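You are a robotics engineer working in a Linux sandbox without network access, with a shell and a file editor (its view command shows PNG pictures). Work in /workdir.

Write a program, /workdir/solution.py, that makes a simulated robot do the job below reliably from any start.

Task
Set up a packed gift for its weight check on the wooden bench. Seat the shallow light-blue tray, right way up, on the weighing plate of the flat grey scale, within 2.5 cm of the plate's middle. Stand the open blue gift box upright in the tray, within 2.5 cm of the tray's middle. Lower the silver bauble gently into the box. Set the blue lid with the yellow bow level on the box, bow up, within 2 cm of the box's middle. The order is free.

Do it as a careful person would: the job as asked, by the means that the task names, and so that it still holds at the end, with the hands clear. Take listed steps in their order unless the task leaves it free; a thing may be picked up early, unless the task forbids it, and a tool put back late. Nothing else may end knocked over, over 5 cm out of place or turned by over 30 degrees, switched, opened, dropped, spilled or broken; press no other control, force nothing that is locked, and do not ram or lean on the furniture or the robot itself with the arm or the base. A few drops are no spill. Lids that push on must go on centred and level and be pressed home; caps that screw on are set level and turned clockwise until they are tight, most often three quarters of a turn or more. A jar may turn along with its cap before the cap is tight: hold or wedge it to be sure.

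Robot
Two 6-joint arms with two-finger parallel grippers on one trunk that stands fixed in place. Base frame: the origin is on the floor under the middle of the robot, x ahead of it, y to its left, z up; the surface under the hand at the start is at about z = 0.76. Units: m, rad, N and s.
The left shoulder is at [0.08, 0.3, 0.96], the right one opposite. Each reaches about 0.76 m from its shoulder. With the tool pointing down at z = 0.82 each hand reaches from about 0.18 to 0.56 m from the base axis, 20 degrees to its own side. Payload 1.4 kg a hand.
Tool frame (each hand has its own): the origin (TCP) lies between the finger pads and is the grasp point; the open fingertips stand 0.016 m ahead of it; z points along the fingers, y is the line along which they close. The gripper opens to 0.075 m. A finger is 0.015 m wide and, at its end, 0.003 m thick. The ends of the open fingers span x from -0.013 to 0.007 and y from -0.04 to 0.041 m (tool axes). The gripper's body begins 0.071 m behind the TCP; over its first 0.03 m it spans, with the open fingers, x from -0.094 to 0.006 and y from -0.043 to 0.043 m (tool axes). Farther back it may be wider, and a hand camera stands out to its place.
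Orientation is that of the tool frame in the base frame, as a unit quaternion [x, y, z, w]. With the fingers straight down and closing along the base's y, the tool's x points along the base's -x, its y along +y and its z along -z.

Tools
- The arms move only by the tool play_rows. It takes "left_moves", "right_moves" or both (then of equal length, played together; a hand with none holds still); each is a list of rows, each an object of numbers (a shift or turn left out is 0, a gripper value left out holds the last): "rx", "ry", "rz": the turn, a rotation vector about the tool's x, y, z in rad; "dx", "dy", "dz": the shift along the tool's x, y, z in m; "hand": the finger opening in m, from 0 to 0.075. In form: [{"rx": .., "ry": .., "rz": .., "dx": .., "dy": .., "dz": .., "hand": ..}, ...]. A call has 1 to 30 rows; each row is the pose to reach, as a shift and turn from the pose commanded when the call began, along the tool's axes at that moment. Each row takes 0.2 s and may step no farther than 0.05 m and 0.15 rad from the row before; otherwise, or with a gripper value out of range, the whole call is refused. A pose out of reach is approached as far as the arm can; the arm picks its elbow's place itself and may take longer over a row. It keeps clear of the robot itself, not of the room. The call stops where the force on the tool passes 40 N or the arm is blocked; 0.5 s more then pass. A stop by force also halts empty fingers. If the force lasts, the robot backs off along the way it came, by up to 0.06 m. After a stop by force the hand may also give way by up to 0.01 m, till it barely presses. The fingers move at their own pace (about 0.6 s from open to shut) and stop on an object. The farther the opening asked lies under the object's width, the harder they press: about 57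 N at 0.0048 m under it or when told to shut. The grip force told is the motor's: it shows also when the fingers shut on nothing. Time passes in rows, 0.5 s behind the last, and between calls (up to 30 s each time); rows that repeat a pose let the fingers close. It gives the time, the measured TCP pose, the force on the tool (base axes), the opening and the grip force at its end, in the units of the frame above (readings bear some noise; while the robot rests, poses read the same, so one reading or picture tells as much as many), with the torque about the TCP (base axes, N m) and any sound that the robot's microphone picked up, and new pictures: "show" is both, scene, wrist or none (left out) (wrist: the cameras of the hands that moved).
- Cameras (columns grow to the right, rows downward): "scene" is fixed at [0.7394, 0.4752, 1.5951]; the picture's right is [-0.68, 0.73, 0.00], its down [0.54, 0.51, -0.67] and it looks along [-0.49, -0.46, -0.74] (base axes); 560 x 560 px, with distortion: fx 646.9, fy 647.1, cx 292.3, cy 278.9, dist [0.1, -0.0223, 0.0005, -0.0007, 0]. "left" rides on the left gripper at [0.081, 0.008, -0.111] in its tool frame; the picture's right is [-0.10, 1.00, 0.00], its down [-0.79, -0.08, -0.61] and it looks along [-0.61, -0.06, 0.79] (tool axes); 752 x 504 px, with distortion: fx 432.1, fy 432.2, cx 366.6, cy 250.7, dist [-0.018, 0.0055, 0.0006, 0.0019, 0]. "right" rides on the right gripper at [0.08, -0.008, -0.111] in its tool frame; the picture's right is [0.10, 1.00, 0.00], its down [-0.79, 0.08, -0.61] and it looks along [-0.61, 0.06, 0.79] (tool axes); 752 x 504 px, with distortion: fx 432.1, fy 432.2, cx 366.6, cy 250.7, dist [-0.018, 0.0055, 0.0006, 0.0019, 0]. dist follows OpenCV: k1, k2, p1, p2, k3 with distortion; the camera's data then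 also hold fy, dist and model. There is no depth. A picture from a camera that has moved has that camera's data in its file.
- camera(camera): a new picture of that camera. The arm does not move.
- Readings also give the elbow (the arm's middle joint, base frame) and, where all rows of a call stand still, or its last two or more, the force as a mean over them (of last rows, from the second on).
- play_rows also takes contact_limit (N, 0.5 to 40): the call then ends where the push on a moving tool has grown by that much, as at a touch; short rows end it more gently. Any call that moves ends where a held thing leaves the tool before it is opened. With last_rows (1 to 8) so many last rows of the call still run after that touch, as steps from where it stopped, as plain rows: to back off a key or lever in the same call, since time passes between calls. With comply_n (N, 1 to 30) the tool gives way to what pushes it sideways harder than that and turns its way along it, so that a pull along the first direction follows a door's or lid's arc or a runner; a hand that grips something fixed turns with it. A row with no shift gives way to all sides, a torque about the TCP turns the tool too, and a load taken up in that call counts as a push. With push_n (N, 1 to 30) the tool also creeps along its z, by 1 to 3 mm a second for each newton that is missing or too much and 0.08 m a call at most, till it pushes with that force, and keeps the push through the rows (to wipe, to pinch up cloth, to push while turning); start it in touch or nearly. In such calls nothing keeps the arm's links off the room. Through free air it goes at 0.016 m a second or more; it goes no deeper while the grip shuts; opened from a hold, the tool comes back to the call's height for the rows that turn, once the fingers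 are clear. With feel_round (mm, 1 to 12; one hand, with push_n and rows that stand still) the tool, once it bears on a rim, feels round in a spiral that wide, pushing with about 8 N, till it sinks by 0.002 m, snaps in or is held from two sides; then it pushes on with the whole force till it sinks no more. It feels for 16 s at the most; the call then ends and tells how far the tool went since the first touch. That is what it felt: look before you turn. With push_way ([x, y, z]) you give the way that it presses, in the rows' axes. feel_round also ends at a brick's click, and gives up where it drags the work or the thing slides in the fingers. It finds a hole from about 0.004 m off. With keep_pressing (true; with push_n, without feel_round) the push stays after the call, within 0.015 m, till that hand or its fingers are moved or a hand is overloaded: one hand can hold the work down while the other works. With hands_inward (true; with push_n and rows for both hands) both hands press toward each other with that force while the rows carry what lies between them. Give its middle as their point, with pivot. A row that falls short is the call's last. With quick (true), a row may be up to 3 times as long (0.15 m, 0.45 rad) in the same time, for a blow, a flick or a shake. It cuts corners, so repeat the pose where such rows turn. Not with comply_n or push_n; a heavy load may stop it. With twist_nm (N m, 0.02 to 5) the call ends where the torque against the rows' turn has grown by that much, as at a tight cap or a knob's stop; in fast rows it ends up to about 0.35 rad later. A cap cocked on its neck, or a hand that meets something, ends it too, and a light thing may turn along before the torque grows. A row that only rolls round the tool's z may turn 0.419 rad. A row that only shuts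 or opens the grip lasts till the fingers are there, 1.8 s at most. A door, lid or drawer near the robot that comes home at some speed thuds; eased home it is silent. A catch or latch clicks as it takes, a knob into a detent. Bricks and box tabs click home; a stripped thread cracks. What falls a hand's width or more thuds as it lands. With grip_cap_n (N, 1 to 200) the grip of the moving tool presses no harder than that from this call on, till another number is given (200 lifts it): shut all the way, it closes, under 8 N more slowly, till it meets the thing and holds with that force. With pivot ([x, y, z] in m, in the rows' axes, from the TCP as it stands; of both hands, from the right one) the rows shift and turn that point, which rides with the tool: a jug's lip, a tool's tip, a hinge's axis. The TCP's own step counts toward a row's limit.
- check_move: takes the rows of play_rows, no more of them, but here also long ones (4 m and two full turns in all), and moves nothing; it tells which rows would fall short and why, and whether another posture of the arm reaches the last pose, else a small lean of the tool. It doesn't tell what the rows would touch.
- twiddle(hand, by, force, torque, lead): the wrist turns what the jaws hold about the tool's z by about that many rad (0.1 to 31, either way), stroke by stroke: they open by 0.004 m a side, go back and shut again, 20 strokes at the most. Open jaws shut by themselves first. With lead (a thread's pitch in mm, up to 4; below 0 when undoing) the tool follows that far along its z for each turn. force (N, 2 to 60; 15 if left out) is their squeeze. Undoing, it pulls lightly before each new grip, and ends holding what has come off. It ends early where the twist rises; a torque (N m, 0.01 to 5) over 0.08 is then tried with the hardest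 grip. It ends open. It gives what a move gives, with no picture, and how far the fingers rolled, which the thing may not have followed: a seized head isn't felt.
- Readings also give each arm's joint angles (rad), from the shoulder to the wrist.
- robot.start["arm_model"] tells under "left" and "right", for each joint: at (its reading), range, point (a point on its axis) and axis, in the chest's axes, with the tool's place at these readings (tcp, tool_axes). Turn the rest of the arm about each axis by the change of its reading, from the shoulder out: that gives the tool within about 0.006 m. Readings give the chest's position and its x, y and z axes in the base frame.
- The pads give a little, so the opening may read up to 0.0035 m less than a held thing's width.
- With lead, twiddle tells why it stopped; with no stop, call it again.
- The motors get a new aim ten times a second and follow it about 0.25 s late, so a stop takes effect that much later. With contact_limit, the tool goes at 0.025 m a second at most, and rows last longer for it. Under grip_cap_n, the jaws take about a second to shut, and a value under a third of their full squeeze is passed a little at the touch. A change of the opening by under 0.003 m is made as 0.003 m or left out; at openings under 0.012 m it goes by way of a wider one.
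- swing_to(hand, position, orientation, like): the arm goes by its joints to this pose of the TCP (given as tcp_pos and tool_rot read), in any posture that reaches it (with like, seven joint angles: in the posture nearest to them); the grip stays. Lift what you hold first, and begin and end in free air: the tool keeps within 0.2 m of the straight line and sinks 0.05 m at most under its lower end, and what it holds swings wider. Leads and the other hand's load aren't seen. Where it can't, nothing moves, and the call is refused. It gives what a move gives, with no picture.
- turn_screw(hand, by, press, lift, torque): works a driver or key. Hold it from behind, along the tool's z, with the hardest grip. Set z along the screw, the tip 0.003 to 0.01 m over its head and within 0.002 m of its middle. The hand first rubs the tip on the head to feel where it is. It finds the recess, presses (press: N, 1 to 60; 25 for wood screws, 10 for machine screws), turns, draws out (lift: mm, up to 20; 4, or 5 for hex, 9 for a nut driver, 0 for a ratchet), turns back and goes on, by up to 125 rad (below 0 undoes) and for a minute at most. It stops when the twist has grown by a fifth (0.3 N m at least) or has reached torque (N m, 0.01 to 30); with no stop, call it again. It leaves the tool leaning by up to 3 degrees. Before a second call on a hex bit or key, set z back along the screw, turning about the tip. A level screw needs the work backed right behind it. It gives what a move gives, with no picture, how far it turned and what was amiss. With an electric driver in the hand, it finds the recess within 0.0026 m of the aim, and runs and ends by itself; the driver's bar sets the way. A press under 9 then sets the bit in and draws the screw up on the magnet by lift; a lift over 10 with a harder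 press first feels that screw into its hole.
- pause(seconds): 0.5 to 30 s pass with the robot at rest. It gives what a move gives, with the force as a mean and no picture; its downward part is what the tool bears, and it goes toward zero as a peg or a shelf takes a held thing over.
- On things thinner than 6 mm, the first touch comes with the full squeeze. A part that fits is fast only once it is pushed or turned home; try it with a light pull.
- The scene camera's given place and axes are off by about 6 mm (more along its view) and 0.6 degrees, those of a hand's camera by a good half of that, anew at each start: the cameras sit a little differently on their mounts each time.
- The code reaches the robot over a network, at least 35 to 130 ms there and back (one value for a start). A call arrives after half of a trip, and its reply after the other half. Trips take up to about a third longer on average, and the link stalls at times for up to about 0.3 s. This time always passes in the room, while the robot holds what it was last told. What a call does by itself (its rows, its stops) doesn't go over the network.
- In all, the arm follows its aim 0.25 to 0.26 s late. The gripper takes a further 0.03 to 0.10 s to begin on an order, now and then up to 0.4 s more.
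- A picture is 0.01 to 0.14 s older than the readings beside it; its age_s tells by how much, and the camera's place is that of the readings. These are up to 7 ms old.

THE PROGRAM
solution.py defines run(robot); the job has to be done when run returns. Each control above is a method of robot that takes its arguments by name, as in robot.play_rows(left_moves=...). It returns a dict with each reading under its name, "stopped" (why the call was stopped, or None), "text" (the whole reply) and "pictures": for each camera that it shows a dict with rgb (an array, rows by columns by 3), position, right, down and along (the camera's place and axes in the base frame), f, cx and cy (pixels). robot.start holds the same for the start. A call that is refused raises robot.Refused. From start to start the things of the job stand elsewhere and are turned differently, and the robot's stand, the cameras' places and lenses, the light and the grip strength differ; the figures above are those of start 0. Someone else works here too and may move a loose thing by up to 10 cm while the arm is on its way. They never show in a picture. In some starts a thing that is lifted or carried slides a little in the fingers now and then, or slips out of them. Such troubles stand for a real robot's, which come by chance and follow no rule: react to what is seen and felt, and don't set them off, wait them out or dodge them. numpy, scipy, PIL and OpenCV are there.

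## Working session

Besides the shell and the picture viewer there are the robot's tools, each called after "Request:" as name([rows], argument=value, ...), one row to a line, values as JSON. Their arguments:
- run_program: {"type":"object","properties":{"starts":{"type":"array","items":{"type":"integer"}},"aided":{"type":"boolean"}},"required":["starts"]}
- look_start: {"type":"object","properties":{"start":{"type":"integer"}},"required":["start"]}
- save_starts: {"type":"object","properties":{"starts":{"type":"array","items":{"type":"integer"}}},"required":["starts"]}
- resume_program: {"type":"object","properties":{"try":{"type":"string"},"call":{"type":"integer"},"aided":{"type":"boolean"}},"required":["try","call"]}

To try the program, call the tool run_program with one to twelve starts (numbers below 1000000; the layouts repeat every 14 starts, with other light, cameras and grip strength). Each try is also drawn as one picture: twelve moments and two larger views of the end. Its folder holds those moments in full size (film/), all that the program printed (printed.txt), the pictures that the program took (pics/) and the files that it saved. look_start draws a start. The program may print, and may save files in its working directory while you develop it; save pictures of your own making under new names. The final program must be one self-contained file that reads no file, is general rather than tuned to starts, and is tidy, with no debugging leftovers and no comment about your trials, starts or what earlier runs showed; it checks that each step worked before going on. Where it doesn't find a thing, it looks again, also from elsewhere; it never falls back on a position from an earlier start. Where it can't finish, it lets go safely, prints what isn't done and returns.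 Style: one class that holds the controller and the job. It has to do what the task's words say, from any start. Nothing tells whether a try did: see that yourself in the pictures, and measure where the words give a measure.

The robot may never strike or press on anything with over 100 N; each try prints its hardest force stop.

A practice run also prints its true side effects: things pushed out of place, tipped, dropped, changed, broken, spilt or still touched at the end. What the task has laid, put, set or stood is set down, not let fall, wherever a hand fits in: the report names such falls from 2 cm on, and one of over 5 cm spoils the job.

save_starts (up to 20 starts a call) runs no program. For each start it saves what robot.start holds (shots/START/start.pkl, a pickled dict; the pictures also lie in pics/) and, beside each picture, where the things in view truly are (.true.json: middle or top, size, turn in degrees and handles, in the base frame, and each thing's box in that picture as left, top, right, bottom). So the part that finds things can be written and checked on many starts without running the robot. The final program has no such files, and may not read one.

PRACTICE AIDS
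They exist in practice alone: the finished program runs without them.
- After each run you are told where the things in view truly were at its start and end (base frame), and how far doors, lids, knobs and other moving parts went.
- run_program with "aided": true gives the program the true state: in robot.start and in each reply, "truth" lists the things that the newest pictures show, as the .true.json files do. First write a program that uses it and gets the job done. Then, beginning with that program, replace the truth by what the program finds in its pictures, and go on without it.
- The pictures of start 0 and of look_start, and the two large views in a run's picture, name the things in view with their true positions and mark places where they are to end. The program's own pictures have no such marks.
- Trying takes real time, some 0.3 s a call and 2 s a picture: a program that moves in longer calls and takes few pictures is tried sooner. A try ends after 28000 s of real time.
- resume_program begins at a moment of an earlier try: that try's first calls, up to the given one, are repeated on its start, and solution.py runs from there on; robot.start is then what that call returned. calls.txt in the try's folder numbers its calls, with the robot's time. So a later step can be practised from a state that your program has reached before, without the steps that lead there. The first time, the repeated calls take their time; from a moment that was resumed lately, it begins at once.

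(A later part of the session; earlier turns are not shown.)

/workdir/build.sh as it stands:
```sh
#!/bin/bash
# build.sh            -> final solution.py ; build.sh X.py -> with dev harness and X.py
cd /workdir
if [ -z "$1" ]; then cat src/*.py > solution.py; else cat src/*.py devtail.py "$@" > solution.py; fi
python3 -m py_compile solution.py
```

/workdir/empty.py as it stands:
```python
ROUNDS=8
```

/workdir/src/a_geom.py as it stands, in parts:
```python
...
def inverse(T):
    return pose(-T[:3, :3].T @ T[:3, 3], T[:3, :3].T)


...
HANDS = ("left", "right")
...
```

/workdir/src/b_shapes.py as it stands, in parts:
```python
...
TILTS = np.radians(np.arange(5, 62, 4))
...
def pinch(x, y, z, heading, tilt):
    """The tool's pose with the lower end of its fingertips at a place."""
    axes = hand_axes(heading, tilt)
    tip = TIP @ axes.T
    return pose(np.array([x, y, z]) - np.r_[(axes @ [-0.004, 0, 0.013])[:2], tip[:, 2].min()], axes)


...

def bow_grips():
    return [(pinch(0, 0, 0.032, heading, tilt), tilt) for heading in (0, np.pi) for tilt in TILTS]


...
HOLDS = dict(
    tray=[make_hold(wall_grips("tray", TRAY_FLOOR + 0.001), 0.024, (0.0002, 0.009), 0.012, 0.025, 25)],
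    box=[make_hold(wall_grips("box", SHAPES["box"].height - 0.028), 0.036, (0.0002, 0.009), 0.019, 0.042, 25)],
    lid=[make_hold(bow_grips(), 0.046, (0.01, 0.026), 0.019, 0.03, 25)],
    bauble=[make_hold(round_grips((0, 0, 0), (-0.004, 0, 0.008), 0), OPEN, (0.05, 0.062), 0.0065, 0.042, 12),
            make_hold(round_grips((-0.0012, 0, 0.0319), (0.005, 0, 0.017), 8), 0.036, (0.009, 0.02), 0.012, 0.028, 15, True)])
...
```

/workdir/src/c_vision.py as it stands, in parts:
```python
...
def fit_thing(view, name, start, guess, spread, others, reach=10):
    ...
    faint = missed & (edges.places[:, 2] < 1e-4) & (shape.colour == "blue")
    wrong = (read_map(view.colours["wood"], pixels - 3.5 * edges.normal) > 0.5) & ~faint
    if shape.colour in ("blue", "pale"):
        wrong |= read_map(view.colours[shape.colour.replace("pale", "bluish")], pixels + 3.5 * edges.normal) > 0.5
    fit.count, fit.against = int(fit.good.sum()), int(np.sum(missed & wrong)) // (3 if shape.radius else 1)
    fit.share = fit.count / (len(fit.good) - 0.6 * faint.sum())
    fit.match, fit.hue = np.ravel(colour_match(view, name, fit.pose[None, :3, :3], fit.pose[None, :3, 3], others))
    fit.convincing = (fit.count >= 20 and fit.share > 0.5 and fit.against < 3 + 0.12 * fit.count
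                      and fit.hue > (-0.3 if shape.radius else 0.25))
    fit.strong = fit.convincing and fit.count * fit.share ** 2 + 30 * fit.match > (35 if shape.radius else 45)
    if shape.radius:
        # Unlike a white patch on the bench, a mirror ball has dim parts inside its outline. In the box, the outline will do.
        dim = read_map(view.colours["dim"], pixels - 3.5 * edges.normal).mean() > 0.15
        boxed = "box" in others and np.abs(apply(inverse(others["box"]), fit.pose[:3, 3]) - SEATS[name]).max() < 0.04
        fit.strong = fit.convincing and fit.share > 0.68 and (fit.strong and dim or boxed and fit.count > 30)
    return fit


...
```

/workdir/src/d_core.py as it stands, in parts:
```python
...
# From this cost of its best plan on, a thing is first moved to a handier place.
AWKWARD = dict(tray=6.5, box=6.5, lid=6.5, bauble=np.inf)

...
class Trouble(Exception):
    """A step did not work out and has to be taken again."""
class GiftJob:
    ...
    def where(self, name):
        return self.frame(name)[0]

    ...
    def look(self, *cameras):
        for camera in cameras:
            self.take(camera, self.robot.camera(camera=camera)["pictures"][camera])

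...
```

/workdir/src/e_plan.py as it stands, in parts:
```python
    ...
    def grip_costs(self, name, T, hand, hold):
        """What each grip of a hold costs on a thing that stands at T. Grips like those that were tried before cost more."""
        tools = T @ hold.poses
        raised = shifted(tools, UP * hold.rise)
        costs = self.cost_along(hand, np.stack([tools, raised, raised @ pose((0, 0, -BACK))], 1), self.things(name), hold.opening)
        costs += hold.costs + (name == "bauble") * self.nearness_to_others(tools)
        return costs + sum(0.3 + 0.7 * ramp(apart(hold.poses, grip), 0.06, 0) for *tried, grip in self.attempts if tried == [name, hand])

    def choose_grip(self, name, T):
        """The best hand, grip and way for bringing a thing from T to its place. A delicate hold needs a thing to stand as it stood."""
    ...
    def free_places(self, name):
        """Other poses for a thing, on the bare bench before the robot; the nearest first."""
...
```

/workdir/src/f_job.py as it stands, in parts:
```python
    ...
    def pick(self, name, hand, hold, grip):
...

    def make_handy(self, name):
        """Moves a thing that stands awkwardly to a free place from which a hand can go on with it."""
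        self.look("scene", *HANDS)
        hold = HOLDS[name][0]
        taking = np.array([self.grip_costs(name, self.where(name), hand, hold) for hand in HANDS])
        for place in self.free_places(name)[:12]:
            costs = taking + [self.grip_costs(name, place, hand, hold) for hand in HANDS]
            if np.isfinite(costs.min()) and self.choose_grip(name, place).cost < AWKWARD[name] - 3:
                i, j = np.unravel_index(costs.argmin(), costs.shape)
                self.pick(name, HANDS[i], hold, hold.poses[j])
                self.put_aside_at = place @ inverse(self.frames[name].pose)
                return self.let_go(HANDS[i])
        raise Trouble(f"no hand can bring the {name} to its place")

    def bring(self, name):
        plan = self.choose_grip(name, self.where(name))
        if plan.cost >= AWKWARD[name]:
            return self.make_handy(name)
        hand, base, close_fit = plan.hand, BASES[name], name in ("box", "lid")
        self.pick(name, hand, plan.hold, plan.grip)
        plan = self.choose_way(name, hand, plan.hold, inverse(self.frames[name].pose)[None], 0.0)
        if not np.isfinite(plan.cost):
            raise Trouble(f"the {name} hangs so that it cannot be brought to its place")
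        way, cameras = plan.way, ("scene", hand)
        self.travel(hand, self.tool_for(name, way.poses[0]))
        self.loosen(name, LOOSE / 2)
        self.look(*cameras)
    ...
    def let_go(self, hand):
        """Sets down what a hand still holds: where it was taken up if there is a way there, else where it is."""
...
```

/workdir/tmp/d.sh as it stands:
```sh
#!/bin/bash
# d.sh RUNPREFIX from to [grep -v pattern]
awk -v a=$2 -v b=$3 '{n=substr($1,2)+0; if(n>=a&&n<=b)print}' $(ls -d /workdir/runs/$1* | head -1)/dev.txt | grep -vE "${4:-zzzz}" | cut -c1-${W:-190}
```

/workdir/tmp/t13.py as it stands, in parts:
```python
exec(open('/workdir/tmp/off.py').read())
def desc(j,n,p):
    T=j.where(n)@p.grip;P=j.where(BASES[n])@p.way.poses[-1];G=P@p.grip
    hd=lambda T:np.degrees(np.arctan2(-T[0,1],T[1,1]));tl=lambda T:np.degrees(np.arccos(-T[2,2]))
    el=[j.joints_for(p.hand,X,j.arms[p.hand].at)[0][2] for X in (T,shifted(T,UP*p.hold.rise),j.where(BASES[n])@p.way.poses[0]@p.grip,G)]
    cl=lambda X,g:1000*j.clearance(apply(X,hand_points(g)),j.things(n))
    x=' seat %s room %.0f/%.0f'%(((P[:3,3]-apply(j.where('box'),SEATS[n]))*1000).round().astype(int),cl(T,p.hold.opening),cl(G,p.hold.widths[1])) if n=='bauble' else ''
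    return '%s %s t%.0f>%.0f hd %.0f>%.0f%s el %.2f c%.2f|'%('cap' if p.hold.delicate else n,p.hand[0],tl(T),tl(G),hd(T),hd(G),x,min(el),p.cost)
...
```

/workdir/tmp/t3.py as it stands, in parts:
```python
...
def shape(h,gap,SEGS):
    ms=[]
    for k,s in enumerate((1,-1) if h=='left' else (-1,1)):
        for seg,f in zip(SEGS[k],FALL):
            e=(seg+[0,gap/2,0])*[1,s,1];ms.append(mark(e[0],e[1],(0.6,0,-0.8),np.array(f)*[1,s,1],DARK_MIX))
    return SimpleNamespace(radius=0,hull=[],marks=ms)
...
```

View /workdir/tmp/a.png

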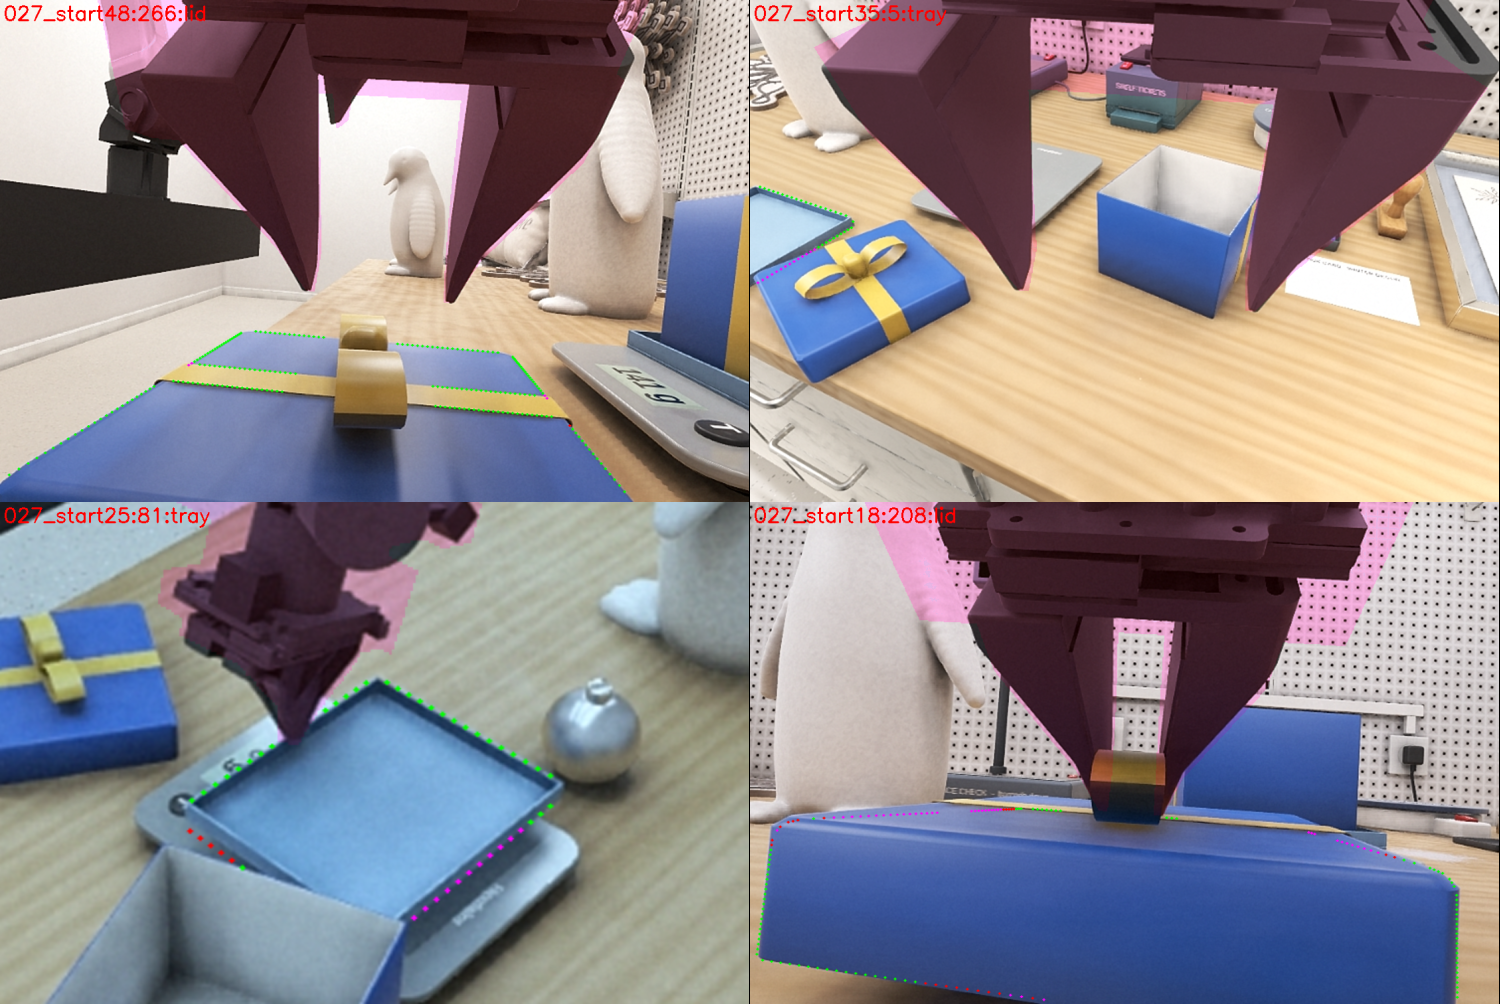

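```bash
cd /workdir; python3 - <<'E'
p='src/c_vision.py';s=open(p).read()
s=s.replace('''                      and fit.hue > (-0.3 if shape.radius else 0.25))
''','''                      and fit.hue > (-0.3 if shape.radius or fit.count * fit.share ** 4 > 80 else 0.25))
''')
open(p,'w').write(s)
p='src/b_shapes.py';s=open(p).read()
s=s.replace('''def bow_grips():
    return [(pinch(0, 0, 0.032, heading, tilt), tilt) for heading in (0, np.pi) for tilt in TILTS]''','''def bow_grips():
    """Grips on the bow's knot, which sits a little askew on the lid."""
    return [(pinch(0, 0, 0.032, heading + 0.1, tilt), tilt) for heading in (0, np.pi) for tilt in TILTS]''')
open(p,'w').write(s)
p='src/f_job.py';s=open(p).read()
a=s.index('    def make_handy(');b=s.index('        hand, base, close_fit')
s=s[:a]+'''    def make_handy(self, name, bound):
        """Moves a thing to a free place from which it can be brought at a cost under the bound; says whether there was one."""
        self.look("scene", *HANDS)
        hold, best = HOLDS[name][0], None
        taking = np.array([self.grip_costs(name, self.where(name), hand, hold) for hand in HANDS])
        for place in self.free_places(name)[:12]:
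            costs = taking + [self.grip_costs(name, place, hand, hold) for hand in HANDS]
            onward = self.choose_grip(name, place).cost if np.isfinite(costs.min()) else np.inf
            if onward < bound:
                bound, best = onward - 0.3, (place, *np.unravel_index(costs.argmin(), costs.shape))
        if best:
            place, i, j = best
            self.pick(name, HANDS[i], hold, hold.poses[j])
            self.put_aside_at = place @ inverse(self.frames[name].pose)
            self.let_go(HANDS[i])
        return bool(best)

    def bring(self, name):
        plan = self.choose_grip(name, self.where(name))
        if plan.cost >= AWKWARD[name] and self.make_handy(name, plan.cost - 1.5):
            return
        if not np.isfinite(plan.cost):
            raise Trouble(f"no hand can bring the {name} to its place")
'''+s[b:]
open(p,'w').write(s)
p='src/d_core.py';s=open(p).read()
s=s.replace("AWKWARD = dict(tray=6.5, box=6.5, lid=6.5, bauble=np.inf)","AWKWARD = dict(tray=3.2, box=3.2, lid=3.2, bauble=np.inf)")
open(p,'w').write(s)
E
export OMP_NUM_THREADS=1; (python3 tmp/t13.py 0 1 2 3 4 5 6 > tmp/o1.txt 2>&1 &  python3 tmp/t13.py 7 8 9 10 11 12 13 > tmp/o2.txt 2>&1; wait); cat tmp/o1.txt tmp/o2.txt | awk -F'|' '{print $1 "|" $(NF-1)}'
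```

```text
0 22.4 tray l t9>9 hd -90>-90 el 0.82 c0.46|lid l t37>37 hd -75>6 el 1.01 c0.95
1 16.6 tray l t29>29 hd -0>-0 el 0.99 c0.53|lid r t53>53 hd 56>6 el 1.09 c1.07
2 33.1 tray l t25>25 hd -0>-0 el 1.06 c0.44|lid r t37>37 hd 85>6 el 1.14 c0.83
3 13.1 tray l t37>37 hd -90>-90 el 0.78 c1.10|lid r t45>45 hd 104>6 el 1.07 c1.05
4 8.8 tray l t41>41 hd -0>-0 el 0.78 c0.93|lid r t53>53 hd 3>6 el 0.98 c1.06
5 13.7 tray l t37>37 hd -0>-0 el 0.61 c1.43|lid l t53>53 hd -1>6 el 0.81 c1.43
6 21.1 tray l t29>29 hd -0>-0 el 0.83 c0.85|lid l t45>45 hd 18>6 el 0.91 c2.94
Traceback (most recent call last):|Traceback (most recent call last):
  File "/workdir/tmp/t13.py", line 17, in <module>|  File "/workdir/tmp/t13.py", line 17, in <module>
    p=j.choose_grip(n,j.where(n));out+=desc(j,n,p) if 1 else ''|    p=j.choose_grip(n,j.where(n));out+=desc(j,n,p) if 1 else ''
  File "/workdir/tmp/t13.py", line 3, in desc|  File "/workdir/tmp/t13.py", line 3, in desc
    T=j.where(n)@p.grip;P=j.where(BASES[n])@p.way.poses[-1];G=P@p.grip|    T=j.where(n)@p.grip;P=j.where(BASES[n])@p.way.poses[-1];G=P@p.grip
AttributeError: 'types.SimpleNamespace' object has no attribute 'grip'|AttributeError: 'types.SimpleNamespace' object has no attribute 'grip'
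```

```bash
cd /workdir; python3 - <<'E'
p='tmp/t13.py';s=open(p).read()
s=s.replace("def desc(j,n,p):\n","def desc(j,n,p):\n    if not np.isfinite(p.cost):raise Trouble('none '+n)\n")
open(p,'w').write(s)
E
export OMP_NUM_THREADS=1; (python3 tmp/t13.py 7 8 9 10 > tmp/o1.txt 2>&1 &  python3 tmp/t13.py 11 12 13 > tmp/o2.txt 2>&1; wait); cat tmp/o1.txt tmp/o2.txt | awk -F'|' '{print $1 "|" $(NF-1)}'; ./build.sh empty.py
```

```text
7 14.7 tray l t29>29 hd -0>-0 el 0.99 c0.58|none lid
8 22.8 tray l t9>9 hd -90>-90 el 0.82 c0.38|lid l t37>37 hd -87>6 el 1.07 c0.91
9 13.9 tray l t41>41 hd -0>-0 el 1.02 c0.73|lid l t53>53 hd 32>6 el 0.85 c1.47
10 9.5 tray l t41>41 hd -0>-0 el 0.78 c0.91|lid r t53>53 hd 73>6 el 0.98 c1.18
11 22.4 none tray|none lid
12 25.6 tray l t21>21 hd -90>-90 el 0.86 c1.26|lid r t37>37 hd 101>6 el 1.14 c0.88
13 15.4 tray l t29>29 hd -0>-0 el 0.83 c0.83|lid l t41>41 hd -1>6 el 0.80 c1.61
```

Request:
run_program(starts=[39,49,34,24,23,33], aided=true)

```text
start 39: the program ran to its end; ended at 600 s after 274 calls; force stops 0; side effects: none; picture: runs/028_start39/film.png
truly, at the start (base frame, m): weighing tray middle [0.272, 0.182, 0.766], turned -90.0 degrees; parcel scale pan top [0.558, -0.02, 0.778], turned -90.0 degrees; gift box middle [0.612, -0.202, 0.808], turned -71.0 degrees; weighing tray floor top [0.272, 0.182, 0.762], turned -90.0 degrees; round bauble middle [0.598, 0.136, 0.797], turned -92.0 degrees; gift box top [0.612, -0.202, 0.764], turned -71.0 degrees; box lid middle [0.31, -0.051, 0.786], turned 146.0 degrees; stock card middle [0.525, -0.45, 0.76], turned -87.0 degrees; parcel scale tare button middle [0.454, -0.075, 0.779], slid to -0.0 (shut 0.0, open 0.002); ink pad middle [0.65, -0.38, 0.768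], turned -90.0 degrees; tall glitter penguin middle [0.582, 0.351, 0.942], turned -98.0 degrees; small glitter penguin middle [0.341, 0.63, 0.886], turned -90.0 degrees; parcel scale middle [0.54, -0.02, 0.769], turned -90.0 degrees; rubber stamp middle [0.67, -0.495, 0.799], turned 0.0 degrees
truly, at the end (base frame, m): weighing tray middle [0.553, -0.021, 0.784], turned -90.0 degrees; parcel scale pan top [0.558, -0.02, 0.778], turned -90.0 degrees; gift box middle [0.553, -0.023, 0.828], turned -90.0 degrees; round bauble middle [0.55, -0.022, 0.821], turned -83.0 degrees; gift box top [0.553, -0.023, 0.784], turned -90.0 degrees; box lid middle [0.333, -0.069, 0.786], turned 90.0 degrees; tall glitter penguin middle [0.582, 0.351, 0.942], turned -98.0 degrees; parcel scale tare button middle [0.454, -0.075, 0.779], slid to -0.0 (shut 0.0, open 0.002); small glitter penguin middle [0.341, 0.63, 0.886], turned -90.0 degrees; stock card middle [0.525, -0.45, 0.76], turned -87.0 degrees; parcel scale middle [0.54, -0.02, 0.769], turned -90.0 degrees; ink pad middle [0.65, -0.38, 0.768], turned -90.0 degrees; top right bench drawer middle [0.47, 0.12, 0.629], slid to 0.0 (shut 0.0, open 0.42)
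truly, parts that move: parcel scale tare button slides from 0 (shut) to 2 (open) mm: -0 at the start, -0 to -0 on the way, -0 at the end; top right bench drawer slides from 0 (shut) to 420 (open) mm: 0 at the start, 0 to 0 on the way, 0 at the end; middle right bench drawer slides from 0 (shut) to 420 (open) mm: 0 at the start, 0 to 0 on the way, 0 at the end; printer switch turns from 9 (shut) to -9 (open) degrees: 9 at the start, 9 to 9 on the way, 9 at the end; print key slides from 0 (shut) to 2 (open) mm: -0 at the start, -0 to -0 on the way, -0 at the end; turntable switch turns from 9 (shut) to -9 (open) degrees: 9 at the start, 9 to 9 on the way, 9 at the end; turntable plate turns from 0 (shut) to 360 (open) degrees: -0 at the start, -0 to -0 on the way, -0 at the end; printer lid turns from 0 (shut) to 100 (open) degrees: -0 at the start, -0 to -0 on the way, -0 at the end
Trouble: the tray is not where it was.
Trouble: the left arm did not finish its move (stopped in row 11 (left hand): the held thing left the tool; the commanded pose is now the measured one).
Not in place: lid.

start 49: the program ran to its end; ended at 530 s after 231 calls; force stops 0; side effects: none; picture: runs/028_start49/film.png
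truly, at the start (base frame, m): weighing tray middle [0.363, 0.233, 0.766], turned -90.0 degrees; parcel scale pan top [0.608, 0.03, 0.778], turned -90.0 degrees; gift box middle [0.537, -0.223, 0.808], turned -7.0 degrees; weighing tray floor top [0.363, 0.233, 0.762], turned -90.0 degrees; round bauble middle [0.696, 0.167, 0.797], turned 9.0 degrees; box lid middle [0.351, 0.03, 0.786], turned -21.0 degrees; stock card middle [0.575, -0.4, 0.76], turned -87.0 degrees; tall glitter penguin middle [0.632, 0.401, 0.942], turned -98.0 degrees; ink pad middle [0.7, -0.33, 0.768], turned -90.0 degrees; parcel scale tare button middle [0.504, -0.025, 0.779], slid to -0.0 (shut 0.0, open 0.002); parcel scale middle [0.59, 0.03, 0.769], turned -90.0 degrees; small glitter penguin middle [0.391, 0.68, 0.886], turned -90.0 degrees; turntable switch middle [0.819, -0.33, 0.788], turned to 9.0 degrees (shut 9.0, open -9.0)
truly, at the end (base frame, m): weighing tray middle [0.617, 0.033, 0.784], turned -91.0 degrees; gift box middle [0.62, 0.021, 0.828], turned -1.0 degrees; box lid middle [0.62, 0.021, 0.877], turned 179.0 degrees; parcel scale tare button middle [0.504, -0.025, 0.779], slid to -0.0 (shut 0.0, open 0.002); stock card middle [0.575, -0.4, 0.76], turned -87.0 degrees; tall glitter penguin middle [0.632, 0.401, 0.942], turned -98.0 degrees; top right bench drawer middle [0.52, 0.17, 0.629], slid to 0.0 (shut 0.0, open 0.42); small glitter penguin middle [0.391, 0.68, 0.886], turned -90.0 degrees
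truly, parts that move: parcel scale tare button slides from 0 (shut) to 2 (open) mm: -0 at the start, -0 to -0 on the way, -0 at the end; turntable switch turns from 9 (shut) to -9 (open) degrees: 9 at the start, 9 to 9 on the way, 9 at the end; top right bench drawer slides from 0 (shut) to 420 (open) mm: 0 at the start, 0 to 0 on the way, 0 at the end; middle right bench drawer slides from 0 (shut) to 420 (open) mm: 0 at the start, 0 to 0 on the way, 0 at the end; printer switch turns from 9 (shut) to -9 (open) degrees: 9 at the start, 9 to 9 on the way, 9 at the end; print key slides from 0 (shut) to 2 (open) mm: -0 at the start, -0 to -0 on the way, -0 at the end; turntable plate turns from 0 (shut) to 360 (open) degrees: -0 at the start, -0 to -0 on the way, -0 at the end; printer lid turns from 0 (shut) to 100 (open) degrees: -0 at the start, -0 to -0 on the way, -0 at the end
The gift is packed and stands on the scale.

start 34: the program ran to its end; ended at 508 s after 228 calls; force stops 0; side effects: none; picture: runs/028_start34/film.png
truly, at the start (base frame, m): weighing tray middle [0.348, 0.265, 0.766], turned -90.0 degrees; parcel scale pan top [0.608, 0.03, 0.778], turned -90.0 degrees; gift box middle [0.443, -0.262, 0.808], turned -68.0 degrees; weighing tray floor top [0.348, 0.265, 0.762], turned -90.0 degrees; round bauble middle [0.527, 0.162, 0.797], turned -180.0 degrees; gift box top [0.443, -0.262, 0.764], turned -68.0 degrees; box lid middle [0.367, -0.065, 0.786], turned -168.0 degrees; stock card middle [0.575, -0.4, 0.76], turned -87.0 degrees; tall glitter penguin middle [0.632, 0.401, 0.942], turned -98.0 degrees; ink pad middle [0.7, -0.33, 0.768], turned -90.0 degrees; parcel scale tare button middle [0.504, -0.025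, 0.779], slid to -0.0 (shut 0.0, open 0.002); parcel scale middle [0.59, 0.03, 0.769], turned -90.0 degrees; rubber stamp middle [0.72, -0.445, 0.799], turned 0.0 degrees
truly, at the end (base frame, m): weighing tray middle [0.614, 0.027, 0.784], turned -89.0 degrees; gift box middle [0.616, 0.019, 0.828], turned -89.0 degrees; box lid middle [0.617, 0.019, 0.877], turned 1.0 degrees; tall glitter penguin middle [0.632, 0.401, 0.942], turned -98.0 degrees; stock card middle [0.575, -0.4, 0.76], turned -87.0 degrees; top right bench drawer middle [0.52, 0.17, 0.629], slid to 0.0 (shut 0.0, open 0.42); parcel scale middle [0.59, 0.03, 0.769], turned -90.0 degrees
truly, parts that move: parcel scale tare button slides from 0 (shut) to 2 (open) mm: -0 at the start, -0 to -0 on the way, -0 at the end; top right bench drawer slides from 0 (shut) to 420 (open) mm: 0 at the start, 0 to 0 on the way, 0 at the end; middle right bench drawer slides from 0 (shut) to 420 (open) mm: 0 at the start, 0 to 0 on the way, 0 at the end; printer switch turns from 9 (shut) to -9 (open) degrees: 9 at the start, 9 to 9 on the way, 9 at the end; turntable switch turns from 9 (shut) to -9 (open) degrees: 9 at the start, 9 to 9 on the way, 9 at the end; print key slides from 0 (shut) to 2 (open) mm: -0 at the start, -0 to -0 on the way, -0 at the end; printer lid turns from 0 (shut) to 100 (open) degrees: -0 at the start, -0 to -0 on the way, -0 at the end
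The gift is packed and stands on the scale.

start 24: the program ran to its end; ended at 653 s after 311 calls; force stops 0; side effects: none; picture: runs/028_start24/film.png
truly, at the start (base frame, m): weighing tray middle [0.436, 0.245, 0.766], turned -90.0 degrees; parcel scale pan top [0.658, -0.02, 0.778], turned -90.0 degrees; gift box middle [0.546, -0.282, 0.808], turned -106.0 degrees; weighing tray floor top [0.436, 0.245, 0.762], turned -90.0 degrees; round bauble middle [0.709, 0.174, 0.797], turned 94.0 degrees; box lid middle [0.406, -0.044, 0.786], turned 67.0 degrees; tall glitter penguin middle [0.682, 0.351, 0.942], turned -98.0 degrees; parcel scale tare button middle [0.554, -0.075, 0.779], slid to -0.0 (shut 0.0, open 0.002); stock card middle [0.625, -0.45, 0.76], turned -87.0 degrees; small glitter penguin middle [0.441, 0.63, 0.886], turned -90.0 degrees; ink pad middle [0.75, -0.38, 0.768], turned -90.0 degrees; parcel scale middle [0.64, -0.02, 0.769], turned -90.0 degrees
truly, at the end (base frame, m): weighing tray middle [0.662, -0.014, 0.784], turned -90.0 degrees; gift box middle [0.664, -0.014, 0.828], turned -90.0 degrees; box lid middle [0.665, -0.014, 0.877], turned 0.0 degrees; parcel scale tare button middle [0.554, -0.075, 0.779], slid to -0.0 (shut 0.0, open 0.002); small glitter penguin middle [0.441, 0.63, 0.886], turned -90.0 degrees; tall glitter penguin middle [0.683, 0.355, 0.942], turned -97.0 degrees
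truly, parts that move: parcel scale tare button slides from 0 (shut) to 2 (open) mm: -0 at the start, -0 to -0 on the way, -0 at the end; top right bench drawer slides from 0 (shut) to 420 (open) mm: 0 at the start, 0 to 0 on the way, 0 at the end; middle right bench drawer slides from 0 (shut) to 420 (open) mm: 0 at the start, 0 to 0 on the way, 0 at the end; printer switch turns from 9 (shut) to -9 (open) degrees: 9 at the start, 9 to 9 on the way, 9 at the end; print key slides from 0 (shut) to 2 (open) mm: -0 at the start, -0 to -0 on the way, -0 at the end; turntable switch turns from 9 (shut) to -9 (open) degrees: 9 at the start, 9 to 9 on the way, 9 at the end; printer lid turns from 0 (shut) to 100 (open) degrees: -0 at the start, -0 to -0 on the way, -0 at the end; price checker switch turns from 9 (shut) to -9 (open) degrees: 9 at the start, 9 to 9 on the way, 9 at the end
Trouble: the bauble does not come over its place.
The gift is packed and stands on the scale.

start 23: the program ran to its end; ended at 541 s after 233 calls; force stops 0; side effects: none; picture: runs/028_start23/film.png
truly, at the start (base frame, m): weighing tray middle [0.472, 0.357, 0.766], turned -90.0 degrees; parcel scale pan top [0.658, 0.03, 0.778], turned -90.0 degrees; gift box middle [0.466, -0.253, 0.808], turned 158.0 degrees; weighing tray floor top [0.472, 0.357, 0.762], turned -90.0 degrees; round bauble middle [0.7, 0.204, 0.797], turned 162.0 degrees; gift box top [0.466, -0.253, 0.764], turned 158.0 degrees; box lid middle [0.389, -0.004, 0.786], turned 26.0 degrees; small glitter penguin middle [0.441, 0.68, 0.886], turned -90.0 degrees; stock card middle [0.625, -0.4, 0.76], turned -87.0 degrees; parcel scale tare button middle [0.554, -0.025, 0.779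], slid to -0.0 (shut 0.0, open 0.002); ink pad middle [0.75, -0.33, 0.768], turned -90.0 degrees; tall glitter penguin middle [0.682, 0.401, 0.942], turned -98.0 degrees; top left bench drawer middle [0.57, 0.73, 0.647], slid to 0.0 (shut 0.0, open 0.42); rubber stamp middle [0.77, -0.445, 0.799], turned 0.0 degrees; parcel scale middle [0.64, 0.03, 0.769], turned -90.0 degrees
truly, at the end (base frame, m): weighing tray middle [0.667, 0.025, 0.784], turned -89.0 degrees; gift box middle [0.669, 0.024, 0.828], turned -180.0 degrees; box lid middle [0.67, 0.024, 0.877], turned 0.0 degrees; parcel scale tare button middle [0.554, -0.025, 0.779], slid to -0.0 (shut 0.0, open 0.002); stock card middle [0.625, -0.4, 0.76], turned -87.0 degrees; tall glitter penguin middle [0.682, 0.401, 0.942], turned -98.0 degrees
truly, parts that move: parcel scale tare button slides from 0 (shut) to 2 (open) mm: -0 at the start, -0 to -0 on the way, -0 at the end; top left bench drawer slides from 0 (shut) to 420 (open) mm: 0 at the start, 0 to 0 on the way, 0 at the end; top right bench drawer slides from 0 (shut) to 420 (open) mm: 0 at the start, 0 to 0 on the way, 0 at the end; middle right bench drawer slides from 0 (shut) to 420 (open) mm: 0 at the start, 0 to 0 on the way, 0 at the end; printer switch turns from 9 (shut) to -9 (open) degrees: 9 at the start, 9 to 9 on the way, 9 at the end; print key slides from 0 (shut) to 2 (open) mm: -0 at the start, -0 to -0 on the way, -0 at the end; left cupboard door turns from 0 (shut) to 100 (open) degrees: 0 at the start, 0 to 0 on the way, 0 at the end; printer lid turns from 0 (shut) to 100 (open) degrees: -0 at the start, -0 to -0 on the way, -0 at the end
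The gift is packed and stands on the scale.

start 33: the program ran to its end; ended at 703 s after 289 calls; force stops 0; side effects: none; picture: runs/028_start33/film.png
truly, at the start (base frame, m): weighing tray middle [0.377, 0.213, 0.766], turned -90.0 degrees; parcel scale pan top [0.658, 0.03, 0.778], turned -90.0 degrees; gift box middle [0.511, -0.213, 0.808], turned 80.0 degrees; weighing tray floor top [0.377, 0.213, 0.762], turned -90.0 degrees; round bauble middle [0.661, 0.183, 0.797], turned 105.0 degrees; gift box top [0.511, -0.213, 0.764], turned 80.0 degrees; box lid middle [0.418, 0.032, 0.786], turned 173.0 degrees; stock card middle [0.625, -0.4, 0.76], turned -87.0 degrees; tall glitter penguin middle [0.682, 0.401, 0.942], turned -98.0 degrees; parcel scale tare button middle [0.554, -0.025, 0.779], slid to -0.0 (shut 0.0, open 0.002); ink pad middle [0.75, -0.33, 0.768], turned -90.0 degrees; parcel scale middle [0.64, 0.03, 0.769], turned -90.0 degrees
truly, at the end (base frame, m): weighing tray middle [0.669, 0.032, 0.784], turned -89.0 degrees; gift box middle [0.668, 0.022, 0.828], turned 91.0 degrees; round bauble middle [0.678, 0.023, 0.821], turned 95.0 degrees; box lid middle [0.678, 0.029, 0.901], turned 179.0 degrees; stock card middle [0.625, -0.4, 0.76], turned -87.0 degrees; parcel scale tare button middle [0.554, -0.025, 0.779], slid to -0.0 (shut 0.0, open 0.002); tall glitter penguin middle [0.682, 0.401, 0.942], turned -98.0 degrees
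truly, parts that move: parcel scale tare button slides from 0 (shut) to 2 (open) mm: -0 at the start, -0 to -0 on the way, -0 at the end; top right bench drawer slides from 0 (shut) to 420 (open) mm: 0 at the start, 0 to 0 on the way, 0 at the end; middle right bench drawer slides from 0 (shut) to 420 (open) mm: 0 at the start, 0 to 0 on the way, 0 at the end; printer switch turns from 9 (shut) to -9 (open) degrees: 9 at the start, 9 to 9 on the way, 9 at the end; print key slides from 0 (shut) to 2 (open) mm: -0 at the start, -0 to -0 on the way, -0 at the end; turntable switch turns from 9 (shut) to -9 (open) degrees: 9 at the start, 9 to 9 on the way, 9 at the end; printer lid turns from 0 (shut) to 100 (open) degrees: -0 at the start, -0 to -0 on the way, -0 at the end
Trouble: the box is not where it was.
Trouble: no hand can bring the lid to its place.
Trouble: no hand can bring the lid to its place.
Trouble: no hand can bring the tray to its place.
Trouble: the tray is nowhere to be seen.
Not in place: tray, box, lid.
```

```bash
cd /workdir; grep -E 'PLAN|PICK|WAY|SAY|SURVEY|FIT_IN|CENTRE|placed' runs/028_start33/dev.txt | cut -c1-170; n=$(grep 'PLAN lid' runs/028_start33/dev.txt | head -1 | cut -d' ' -f1 | tr -d '#'); W=210 tmp/d.sh 028_start33 $n $((n+62))
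```

```text
#0 SURVEY
#5 placed set()
#5 PLAN tray left tilt 37>37 hd -0>-0 at [-11.  84.] seat [ 0. -5.  0.] c1.36
#5 PICK tray left [367.7 296.3 781. ]
#21 WAY tilt 38 hd -0 seat [ 0. -5.  0.] c0.08
#41 SURVEY
#46 placed {'tray'} tray [-1.3 -1.5  0. ] 0.1
#46 PLAN box right tilt 49>49 hd -10>-1 at [-13. -64.] seat [-6.  2.  0.] c0.93
#46 PICK box right [ 487.2 -275.9  844.8]
#72 WAY tilt 51 hd -1 seat [-6.  2.  0.] c0.05
#95 FIT_IN box True
#102 SURVEY
#109 placed {'box', 'tray'} box [-6.4  0.2 -0.1] 0.1 tray [-5.5  0.5  0. ] 0.2
#109 PLAN bauble(cap) left tilt 41>49 hd 0>-10 at [-15.   3.] seat [  0. -16.   0.] c10.97
#109 PICK bauble left [652.8 182.  837.8]
#138 WAY tilt 49 hd -10 seat [ 0. -8.  0.] c1.26
#156 SURVEY
#161 placed {'box', 'tray', 'bauble'} box [-6.3 -0.2 -0. ] 0.1 tray [-5.4  0.6 -0.1] 0.3 bauble [ -1.2 -11.2  -0. ] 0.1
#161 PLAN lid left tilt 57>57 hd -2>6 at [-13.  -1.] seat [-1. -1.  0.] c1.62
#161 PICK lid left [404.4  32.3 805.2]
#176 WAY tilt 57 hd 6 seat [-1. -1.  0.] c0.21
#206 FIT_IN lid True
#206 CENTRE before [-9.7 -2.2 -0. ]
#206 CENTRE after [-9.7 -2.2 -0. ]
#211 SURVEY
#218 placed {'box', 'bauble'} box [-11.9   1.2  -0.9] 0.1 bauble [ -1.1 -11.4  -0. ] 0.2
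#218 PLAN lid right tilt 61>61 hd 6>7 at [-13.  -2.] seat [ 1. -1.  0.] c1.52
#218 PICK lid right [656.2  22.4 894.8]
#235 WAY tilt 62 hd 7 seat [ 1. -1.  0.] c0.22
#242 SAY Trouble: the box is not where it was.
#242 SURVEY
#252 placed {'box', 'bauble'} box [-14.1   4.2  -2.1] 0.4 bauble [ -1.1 -11.4  -0. ] 0.1
#252 PLAN none lid [0.7 0. ] 178.4262884541935
#255 SAY Trouble: no hand can bring the lid to its place.
#255 SURVEY
#258 placed {'box', 'bauble'} box [-13.5   5.4  -1.9] 0.5 bauble [ -1.1 -11.4  -0. ] 0.1
#258 PLAN none lid [0.7 0. ] 178.82497453985664
#261 SAY Trouble: no hand can bring the lid to its place.
#261 SURVEY
#264 placed {'bauble'} bauble [ -1.1 -11.4  -0. ] 0.1
#264 PLAN none tray [0.7 0. ] 90.37842792186937
#267 SAY Trouble: no hand can bring the tray to its place.
#267 SURVEY
#289 SAY Trouble: the tray is nowhere to be seen.
#289 SAY Not in place: tray, box, lid.
#161 look right pic 74  lid:81/0/1.00/0.90/s2 (tray:11/0/0.92/0.91) box:20/0/1.00/0.98/s1 (scale:16/0/1.00/0.80)
#161    truth tray [0.659, 0.036, 0.784] [0.778, 0.79] -89.0 0 est [657.6  33.9 778.2] yaw 90.9 lean 0.2
#161    truth box [0.659, 0.029, 0.828] [0.78, 0.877] 90.0 0 est [657.9  27.6 780.1] yaw 89.9 lean 0.1
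#161    truth bauble [0.669, 0.028, 0.821] [0.781, 0.862] 95.0 5 est [669.2  26.4 814.1] yaw -10.4 lean 0.0
#161    truth lid [0.418, 0.032, 0.786] [0.76, 0.812] 173.0 0 est [417.5  31.8 759.8] yaw 172.4 lean 0.1
#161 placed {'box', 'tray', 'bauble'} box [-6.3 -0.2 -0. ] 0.1 tray [-5.4  0.6 -0.1] 0.3 bauble [ -1.2 -11.2  -0. ] 0.1
#161 PLAN lid left tilt 57>57 hd -2>6 at [-13.  -1.] seat [-1. -1.  0.] c1.62
#161 PICK lid left [404.4  32.3 805.2]
#163 glide left 296 to [371.  33. 857.] top 980 err [-0.7 -1.9  2.2 -0.4 -0.1 -0.1] F [-1.7, -1.0, 2.1] gap 0.0451
#164 look scene pic 75  lid:64/0/0.99/0.98/s0 tray:22/0/0.81/0.93/s1 box:27/0/0.63/0.96/s1 scale:57/0/0.88/0.63/s2 bauble:31/0/0.78/0.97/s3
#165 look left pic 76  lid:157/1/0.98/0.92/s1 tray:47/1/0.84/0.85/s5 box:74/0/0.78/0.96/s5 scale:24/0/0.60/0.58/s3
#165    truth lid [0.418, 0.032, 0.786] [0.76, 0.812] 173.0 0 est [417.3  31.7 759.8] yaw 172.4 lean 0.1
#166 glide left 41 to [404.  32. 835.] top 858 err [ 0.6  0.5  1.2  0.2 -0.3  0. ] F [-2.3, 1.8, 1.2] gap 0.0451
#166 settle 1 calls miss 0.6 [-0.6 -0.5 -1.2 -0.2  0.3 -0. ]
#167 look scene pic 77  lid:61/0/0.99/0.98/s0 tray:22/0/0.85/0.93/s1 box:27/0/0.63/0.95/s2 scale:57/0/0.88/0.63/s2 bauble:31/0/0.78/0.97/s4
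#168 look left pic 78  lid:205/5/0.97/0.89/s3 tray:46/8/0.77/0.80/s5 box:63/0/0.75/0.96/s2 (scale:11/0/0.46/0.31)
#168    truth lid [0.418, 0.032, 0.786] [0.76, 0.812] 173.0 0 est [417.2  31.8 759.8] yaw 172.4 lean 0.1
#169 glide left 31 to [404.  32. 805.] top 836 err [-1.8  0.2 -0.1 -0.1  0.  -0. ] F [-1.2, -0.6, 2.1] gap 0.0451
#170 settle 2 calls miss 0.8 [ 0.2  0.6 -1.   0.6  0.2  0. ]
#171 look scene pic 79  lid:58/0/0.99/0.98/s0 tray:24/0/0.80/0.93/s1 box:27/0/0.63/0.95/s2 scale:57/0/0.88/0.63/s2 bauble:31/0/0.78/0.97/s3
#172 look left pic 80  lid:95/11/0.86/0.49/s2 (tray:9/0/1.00/0.40) box:37/0/0.51/0.78/s1
#172    truth lid [0.418, 0.032, 0.786] [0.76, 0.812] 173.0 0 est [417.2  31.7 759.8] yaw 172.4 lean 0.1
#173 fingers left 0.0 {'grip_cap_n': 25} -> 0.0174 25.7 
#174 glide left 20 to [404.  31. 826.] top 826 err [-0.5  1.1 -2.6  0.3  0.3  0. ] F [-0.1, -0.6, -4.3] gap 0.0174
#175 look scene pic 81  lid:58/0/0.99/0.98/s0 tray:26/0/0.87/0.93/s1 box:27/0/0.63/0.96/s2 scale:57/0/0.88/0.63/s2 bauble:32/0/0.80/0.97/s3
#176 look left pic 82  lid:89/4/0.77/0.55/s1 box:40/0/0.73/0.80/s1
#176    truth lid [0.417, 0.033, 0.803] [0.777, 0.83] 172.0 0 est [417.2  32.  777.4] yaw 172.0 lean 0.3
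#176    in hand [0.2 0.3 0.6 0.4 0.1 0.3]
#176 WAY tilt 57 hd 6 seat [-1. -1.  0.] c0.21
#177 glide left 263 to [631.  39. 954.] top 955 err [-1.7  1.4 -5.8  0.3  0.8 -0.1] F [-5.2, 2.3, -0.4] gap 0.0174
#178 look scene pic 83  lid:47/0/0.94/0.96/s1 (tray:12/0/0.71/0.93) (box:17/0/0.65/0.66) scale:42/0/0.95/0.74/s1 (bauble:10/0/1.00/0.40)
#179 look left pic 84  lid:102/1/0.78/0.48/s1
#181 glide right 316 to [ 556. -163.  978.] top 979 err [ 1.6 -3.6  2.2  0.  -0.3 -0.2] F [-4.9, 0.8, -2.1] gap 0.0744
#182 look scene pic 85  lid:47/0/0.94/0.96/s1 (tray:12/0/0.75/0.93) (box:15/1/0.56/0.68) scale:43/0/0.98/0.74/s2 (bauble:9/0/1.00/0.40)
#183 look right pic 86  lid:57/0/0.90/0.47/s2 tray:26/0/0.74/0.88/s1 box:112/1/0.93/0.93/s3 scale:46/0/1.00/0.73/s3
#183    truth box [0.659, 0.029, 0.828] [0.78, 0.877] 90.0 0 est [657.4  27.2 779.2] yaw 90.0 lean 0.1
#183    truth lid [0.645, 0.04, 0.929] [0.886, 0.972] -180.0 10 est [647.1  35.3 903.5] yaw -179.9 lean 10.2
#183    in hand [-0.5 -0.5  0.6  0.4 -0.1  0.7]
#183    rel lid [ 8.1 10.5 53.9] yaw 0.1 lean 10.3 doubt 0.5
#184 settle 1 calls miss 0.6 [-0.1 -0.8  0.2 -0.8  0.8 -0.2]
#185 look scene pic 87  lid:50/0/0.94/0.97/s7 (tray:15/0/0.83/0.93) (box:15/0/0.56/0.45) scale:44/0/1.00/0.51/s2 (bauble:6/0/1.00/0.40)
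#186 look right pic 88  lid:57/0/0.89/0.48/s2 tray:23/0/0.96/0.88/s2 box:116/0/0.97/0.93/s1 scale:46/0/1.00/0.72/s3
#186    truth lid [0.649, 0.043, 0.935] [0.891, 0.979] -179.0 11 est [651.7  37.8 909.4] yaw -179.2 lean 10.9
#186    in hand [ 0.5  1.5  1.1  0.4 -0.   0.5]
#187 settle 1 calls miss 0.6 [-0.6  0.  -0.6 -0.8  1.  -0.2]
#188 look scene pic 89  lid:49/0/0.96/0.95/s0 (tray:19/0/0.83/0.93) (box:15/1/0.56/0.70) scale:43/0/0.98/0.55/s1 (bauble:8/0/1.00/0.40)
#189 look right pic 90  lid:58/0/0.91/0.52/s2 tray:32/0/0.97/0.88/s2 box:118/0/0.99/0.95/s1 scale:46/0/1.00/0.70/s2
#189    truth lid [0.648, 0.04, 0.937] [0.893, 0.982] -179.0 11 est [651.1  34.7 911.4] yaw -179.4 lean 11.1
#189    in hand [ 0.7  1.8  0.9  0.3 -0.   0.6]
#196 settle 7 calls miss 1.1 [ 0.   1.  -0.9  0.8 -0.4  0.2]
#197 look scene pic 91  lid:46/0/0.96/0.96/s3 tray:21/0/0.88/0.93/s0 (box:11/0/0.42/0.73) scale:42/0/0.98/0.71/s1
#198 look right pic 92  lid:56/0/0.92/0.46/s1 tray:22/0/0.96/0.88/s2 box:101/0/0.98/0.83/s2 scale:46/0/1.00/0.72/s4
#198    truth lid [0.647, 0.037, 0.913] [0.868, 0.957] -179.0 11 est [649.   31.7 886.6] yaw -179.8 lean 11.0
#198    in hand [-0.   0.8  1.   0.3  0.   0.8]
#199 settle 1 calls miss 0.8 [ 0.4  0.3 -0.5  1.  -0.5 -0. ]
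#200 look scene pic 93  lid:47/0/0.96/0.95/s2 tray:24/0/0.86/0.93/s1 (box:12/0/0.46/0.83) scale:42/0/0.98/0.72/s1
#201 look right pic 94  lid:54/0/0.90/0.44/s0 tray:21/0/0.91/0.88/s1 box:102/0/0.99/0.79/s2 scale:46/0/1.00/0.73/s3
#201    truth lid [0.648, 0.039, 0.912] [0.868, 0.957] -179.0 11 est [649.5  33.4 886.4] yaw -179.5 lean 11.1
#201    in hand [-0.6 -0.1  1.1  0.4  0.   1. ]
#202 glide left 16 to [643.  28. 930.] top 931 err [-0.5  1.2 -0.4  0.1  0.2  0.2] F [-5.7, 4.3, -0.5] gap 0.017
#204 glide left 30 to [652.  19. 910.] top 929 err [ 2.   0.3  1.5 -0.2 -0.4  0.1] F [-3.6, 3.6, -0.2] gap 0.017
#205 look scene pic 95  lid:45/3/0.97/0.93/s3 tray:26/0/0.96/0.80/s6 scale:45/0/1.00/0.30/s8
#206 look right pic 96  lid:50/0/0.90/0.82/s1 tray:35/0/1.00/0.88/s4 box:64/0/1.00/0.98/s2 scale:43/0/1.00/0.70/s7
#206    truth lid [0.669, 0.026, 0.891] [0.864, 0.918] -179.0 1 est [668.1  24.2 864.6] yaw -179.6 lean 0.3
#206    in hand [1.  2.7 1.7 0.2 0.1 0.8]
#206 FIT_IN lid True
#206 CENTRE before [-9.7 -2.2 -0. ]
#206 CENTRE after [-9.7 -2.2 -0. ]
#207 glide left 17 to [654.  20. 895.] top 912 err [ 1.3  0.5  3.  -0.2 -0.4  0. ] F [-2.6, 1.6, 1.4] gap 0.017
#208 fingers left 0.036000000000000004 {} -> 0.0363 0.1 
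#209 glide left 32 to [656.  19. 929.] top 929 err [ 2.1  0.7  0.3 -0.2 -0.3  0.1] F [-6.2, 4.2, -2.0] gap 0.0363
#210 look scene pic 97  lid:46/0/0.96/0.98/s1 tray:38/2/0.88/0.56/s7 (scale:44/0/0.96/0.25)
#211 look right pic 98  lid:36/3/0.96/0.78/s2 scale:43/0/0.96/0.69/s5
#211 SURVEY
#213 glide right 321 to [ 270. -270.  980.] top 980 err [ 0.6  0.3 -1.  -0.3 -0.4  0.2] F [-2.6, -0.7, -4.5] gap 0.0744
#215 glide left 472 to [270. 270. 980.] top 980 err [ 1.2  0.4  0.2 -0.1 -0.6  0. ] F [-0.8, 0.3, -2.9] gap 0.0751
#216 look scene pic 99  lid:58/0/1.00/0.98/s2 tray:34/3/0.74/0.79/s1 scale:60/0/0.88/0.28/s9
#217 look left pic 100  box:23/0/1.00/0.97/s7 scale:33/0/0.92/0.82/s2
#218 look right pic 101  (box:7/0/1.00/0.92) (scale:16/0/1.00/0.25)
#218    truth tray [0.669, 0.032, 0.784] [0.778, 0.79] -89.0 0 est [677.6  29.8 778.4] yaw 90.6 lean 0.1
#218    truth box [0.671, 0.025, 0.828] [0.78, 0.877] 91.0 0 est [676.6  17.8 779.5] yaw 91.1 lean 0.1
#218    truth lid [0.671, 0.025, 0.877] [0.851, 0.903] -179.0 0 est [669.3  24.  850.5] yaw -179.3 lean 0.2
#218 placed {'box', 'bauble'} box [-11.9   1.2  -0.9] 0.1 bauble [ -1.1 -11.4  -0. ] 0.2
#218 PLAN lid right tilt 61>61 hd 6>7 at [-13.  -2.] seat [ 1. -1.  0.] c1.52
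#218 PICK lid right [656.2  22.4 894.8]
#220 glide right 462 to [621.  18. 944.] top 980 err [ 1.7 -1.4  2.1  0.3  0.2 -0.2] F [-6.6, -4.4, -1.2] gap 0.0455
#221 look scene pic 102  lid:51/0/0.98/0.97/s1 (tray:37/3/0.80/0.20) scale:54/0/0.90/0.32/s9
#222 look right pic 103  lid:154/8/0.92/0.92/s5
#222    truth lid [0.671, 0.025, 0.877] [0.851, 0.903] -179.0 0 est [669.2  24.  850.7] yaw -179.3 lean 0.4
#223 glide right 38 to [656.  22. 925.] top 945 err [ 0.4 -0.4  3.2  0.2 -0.5  0.1] F [-7.4, -4.2, -0.2] gap 0.0455
```

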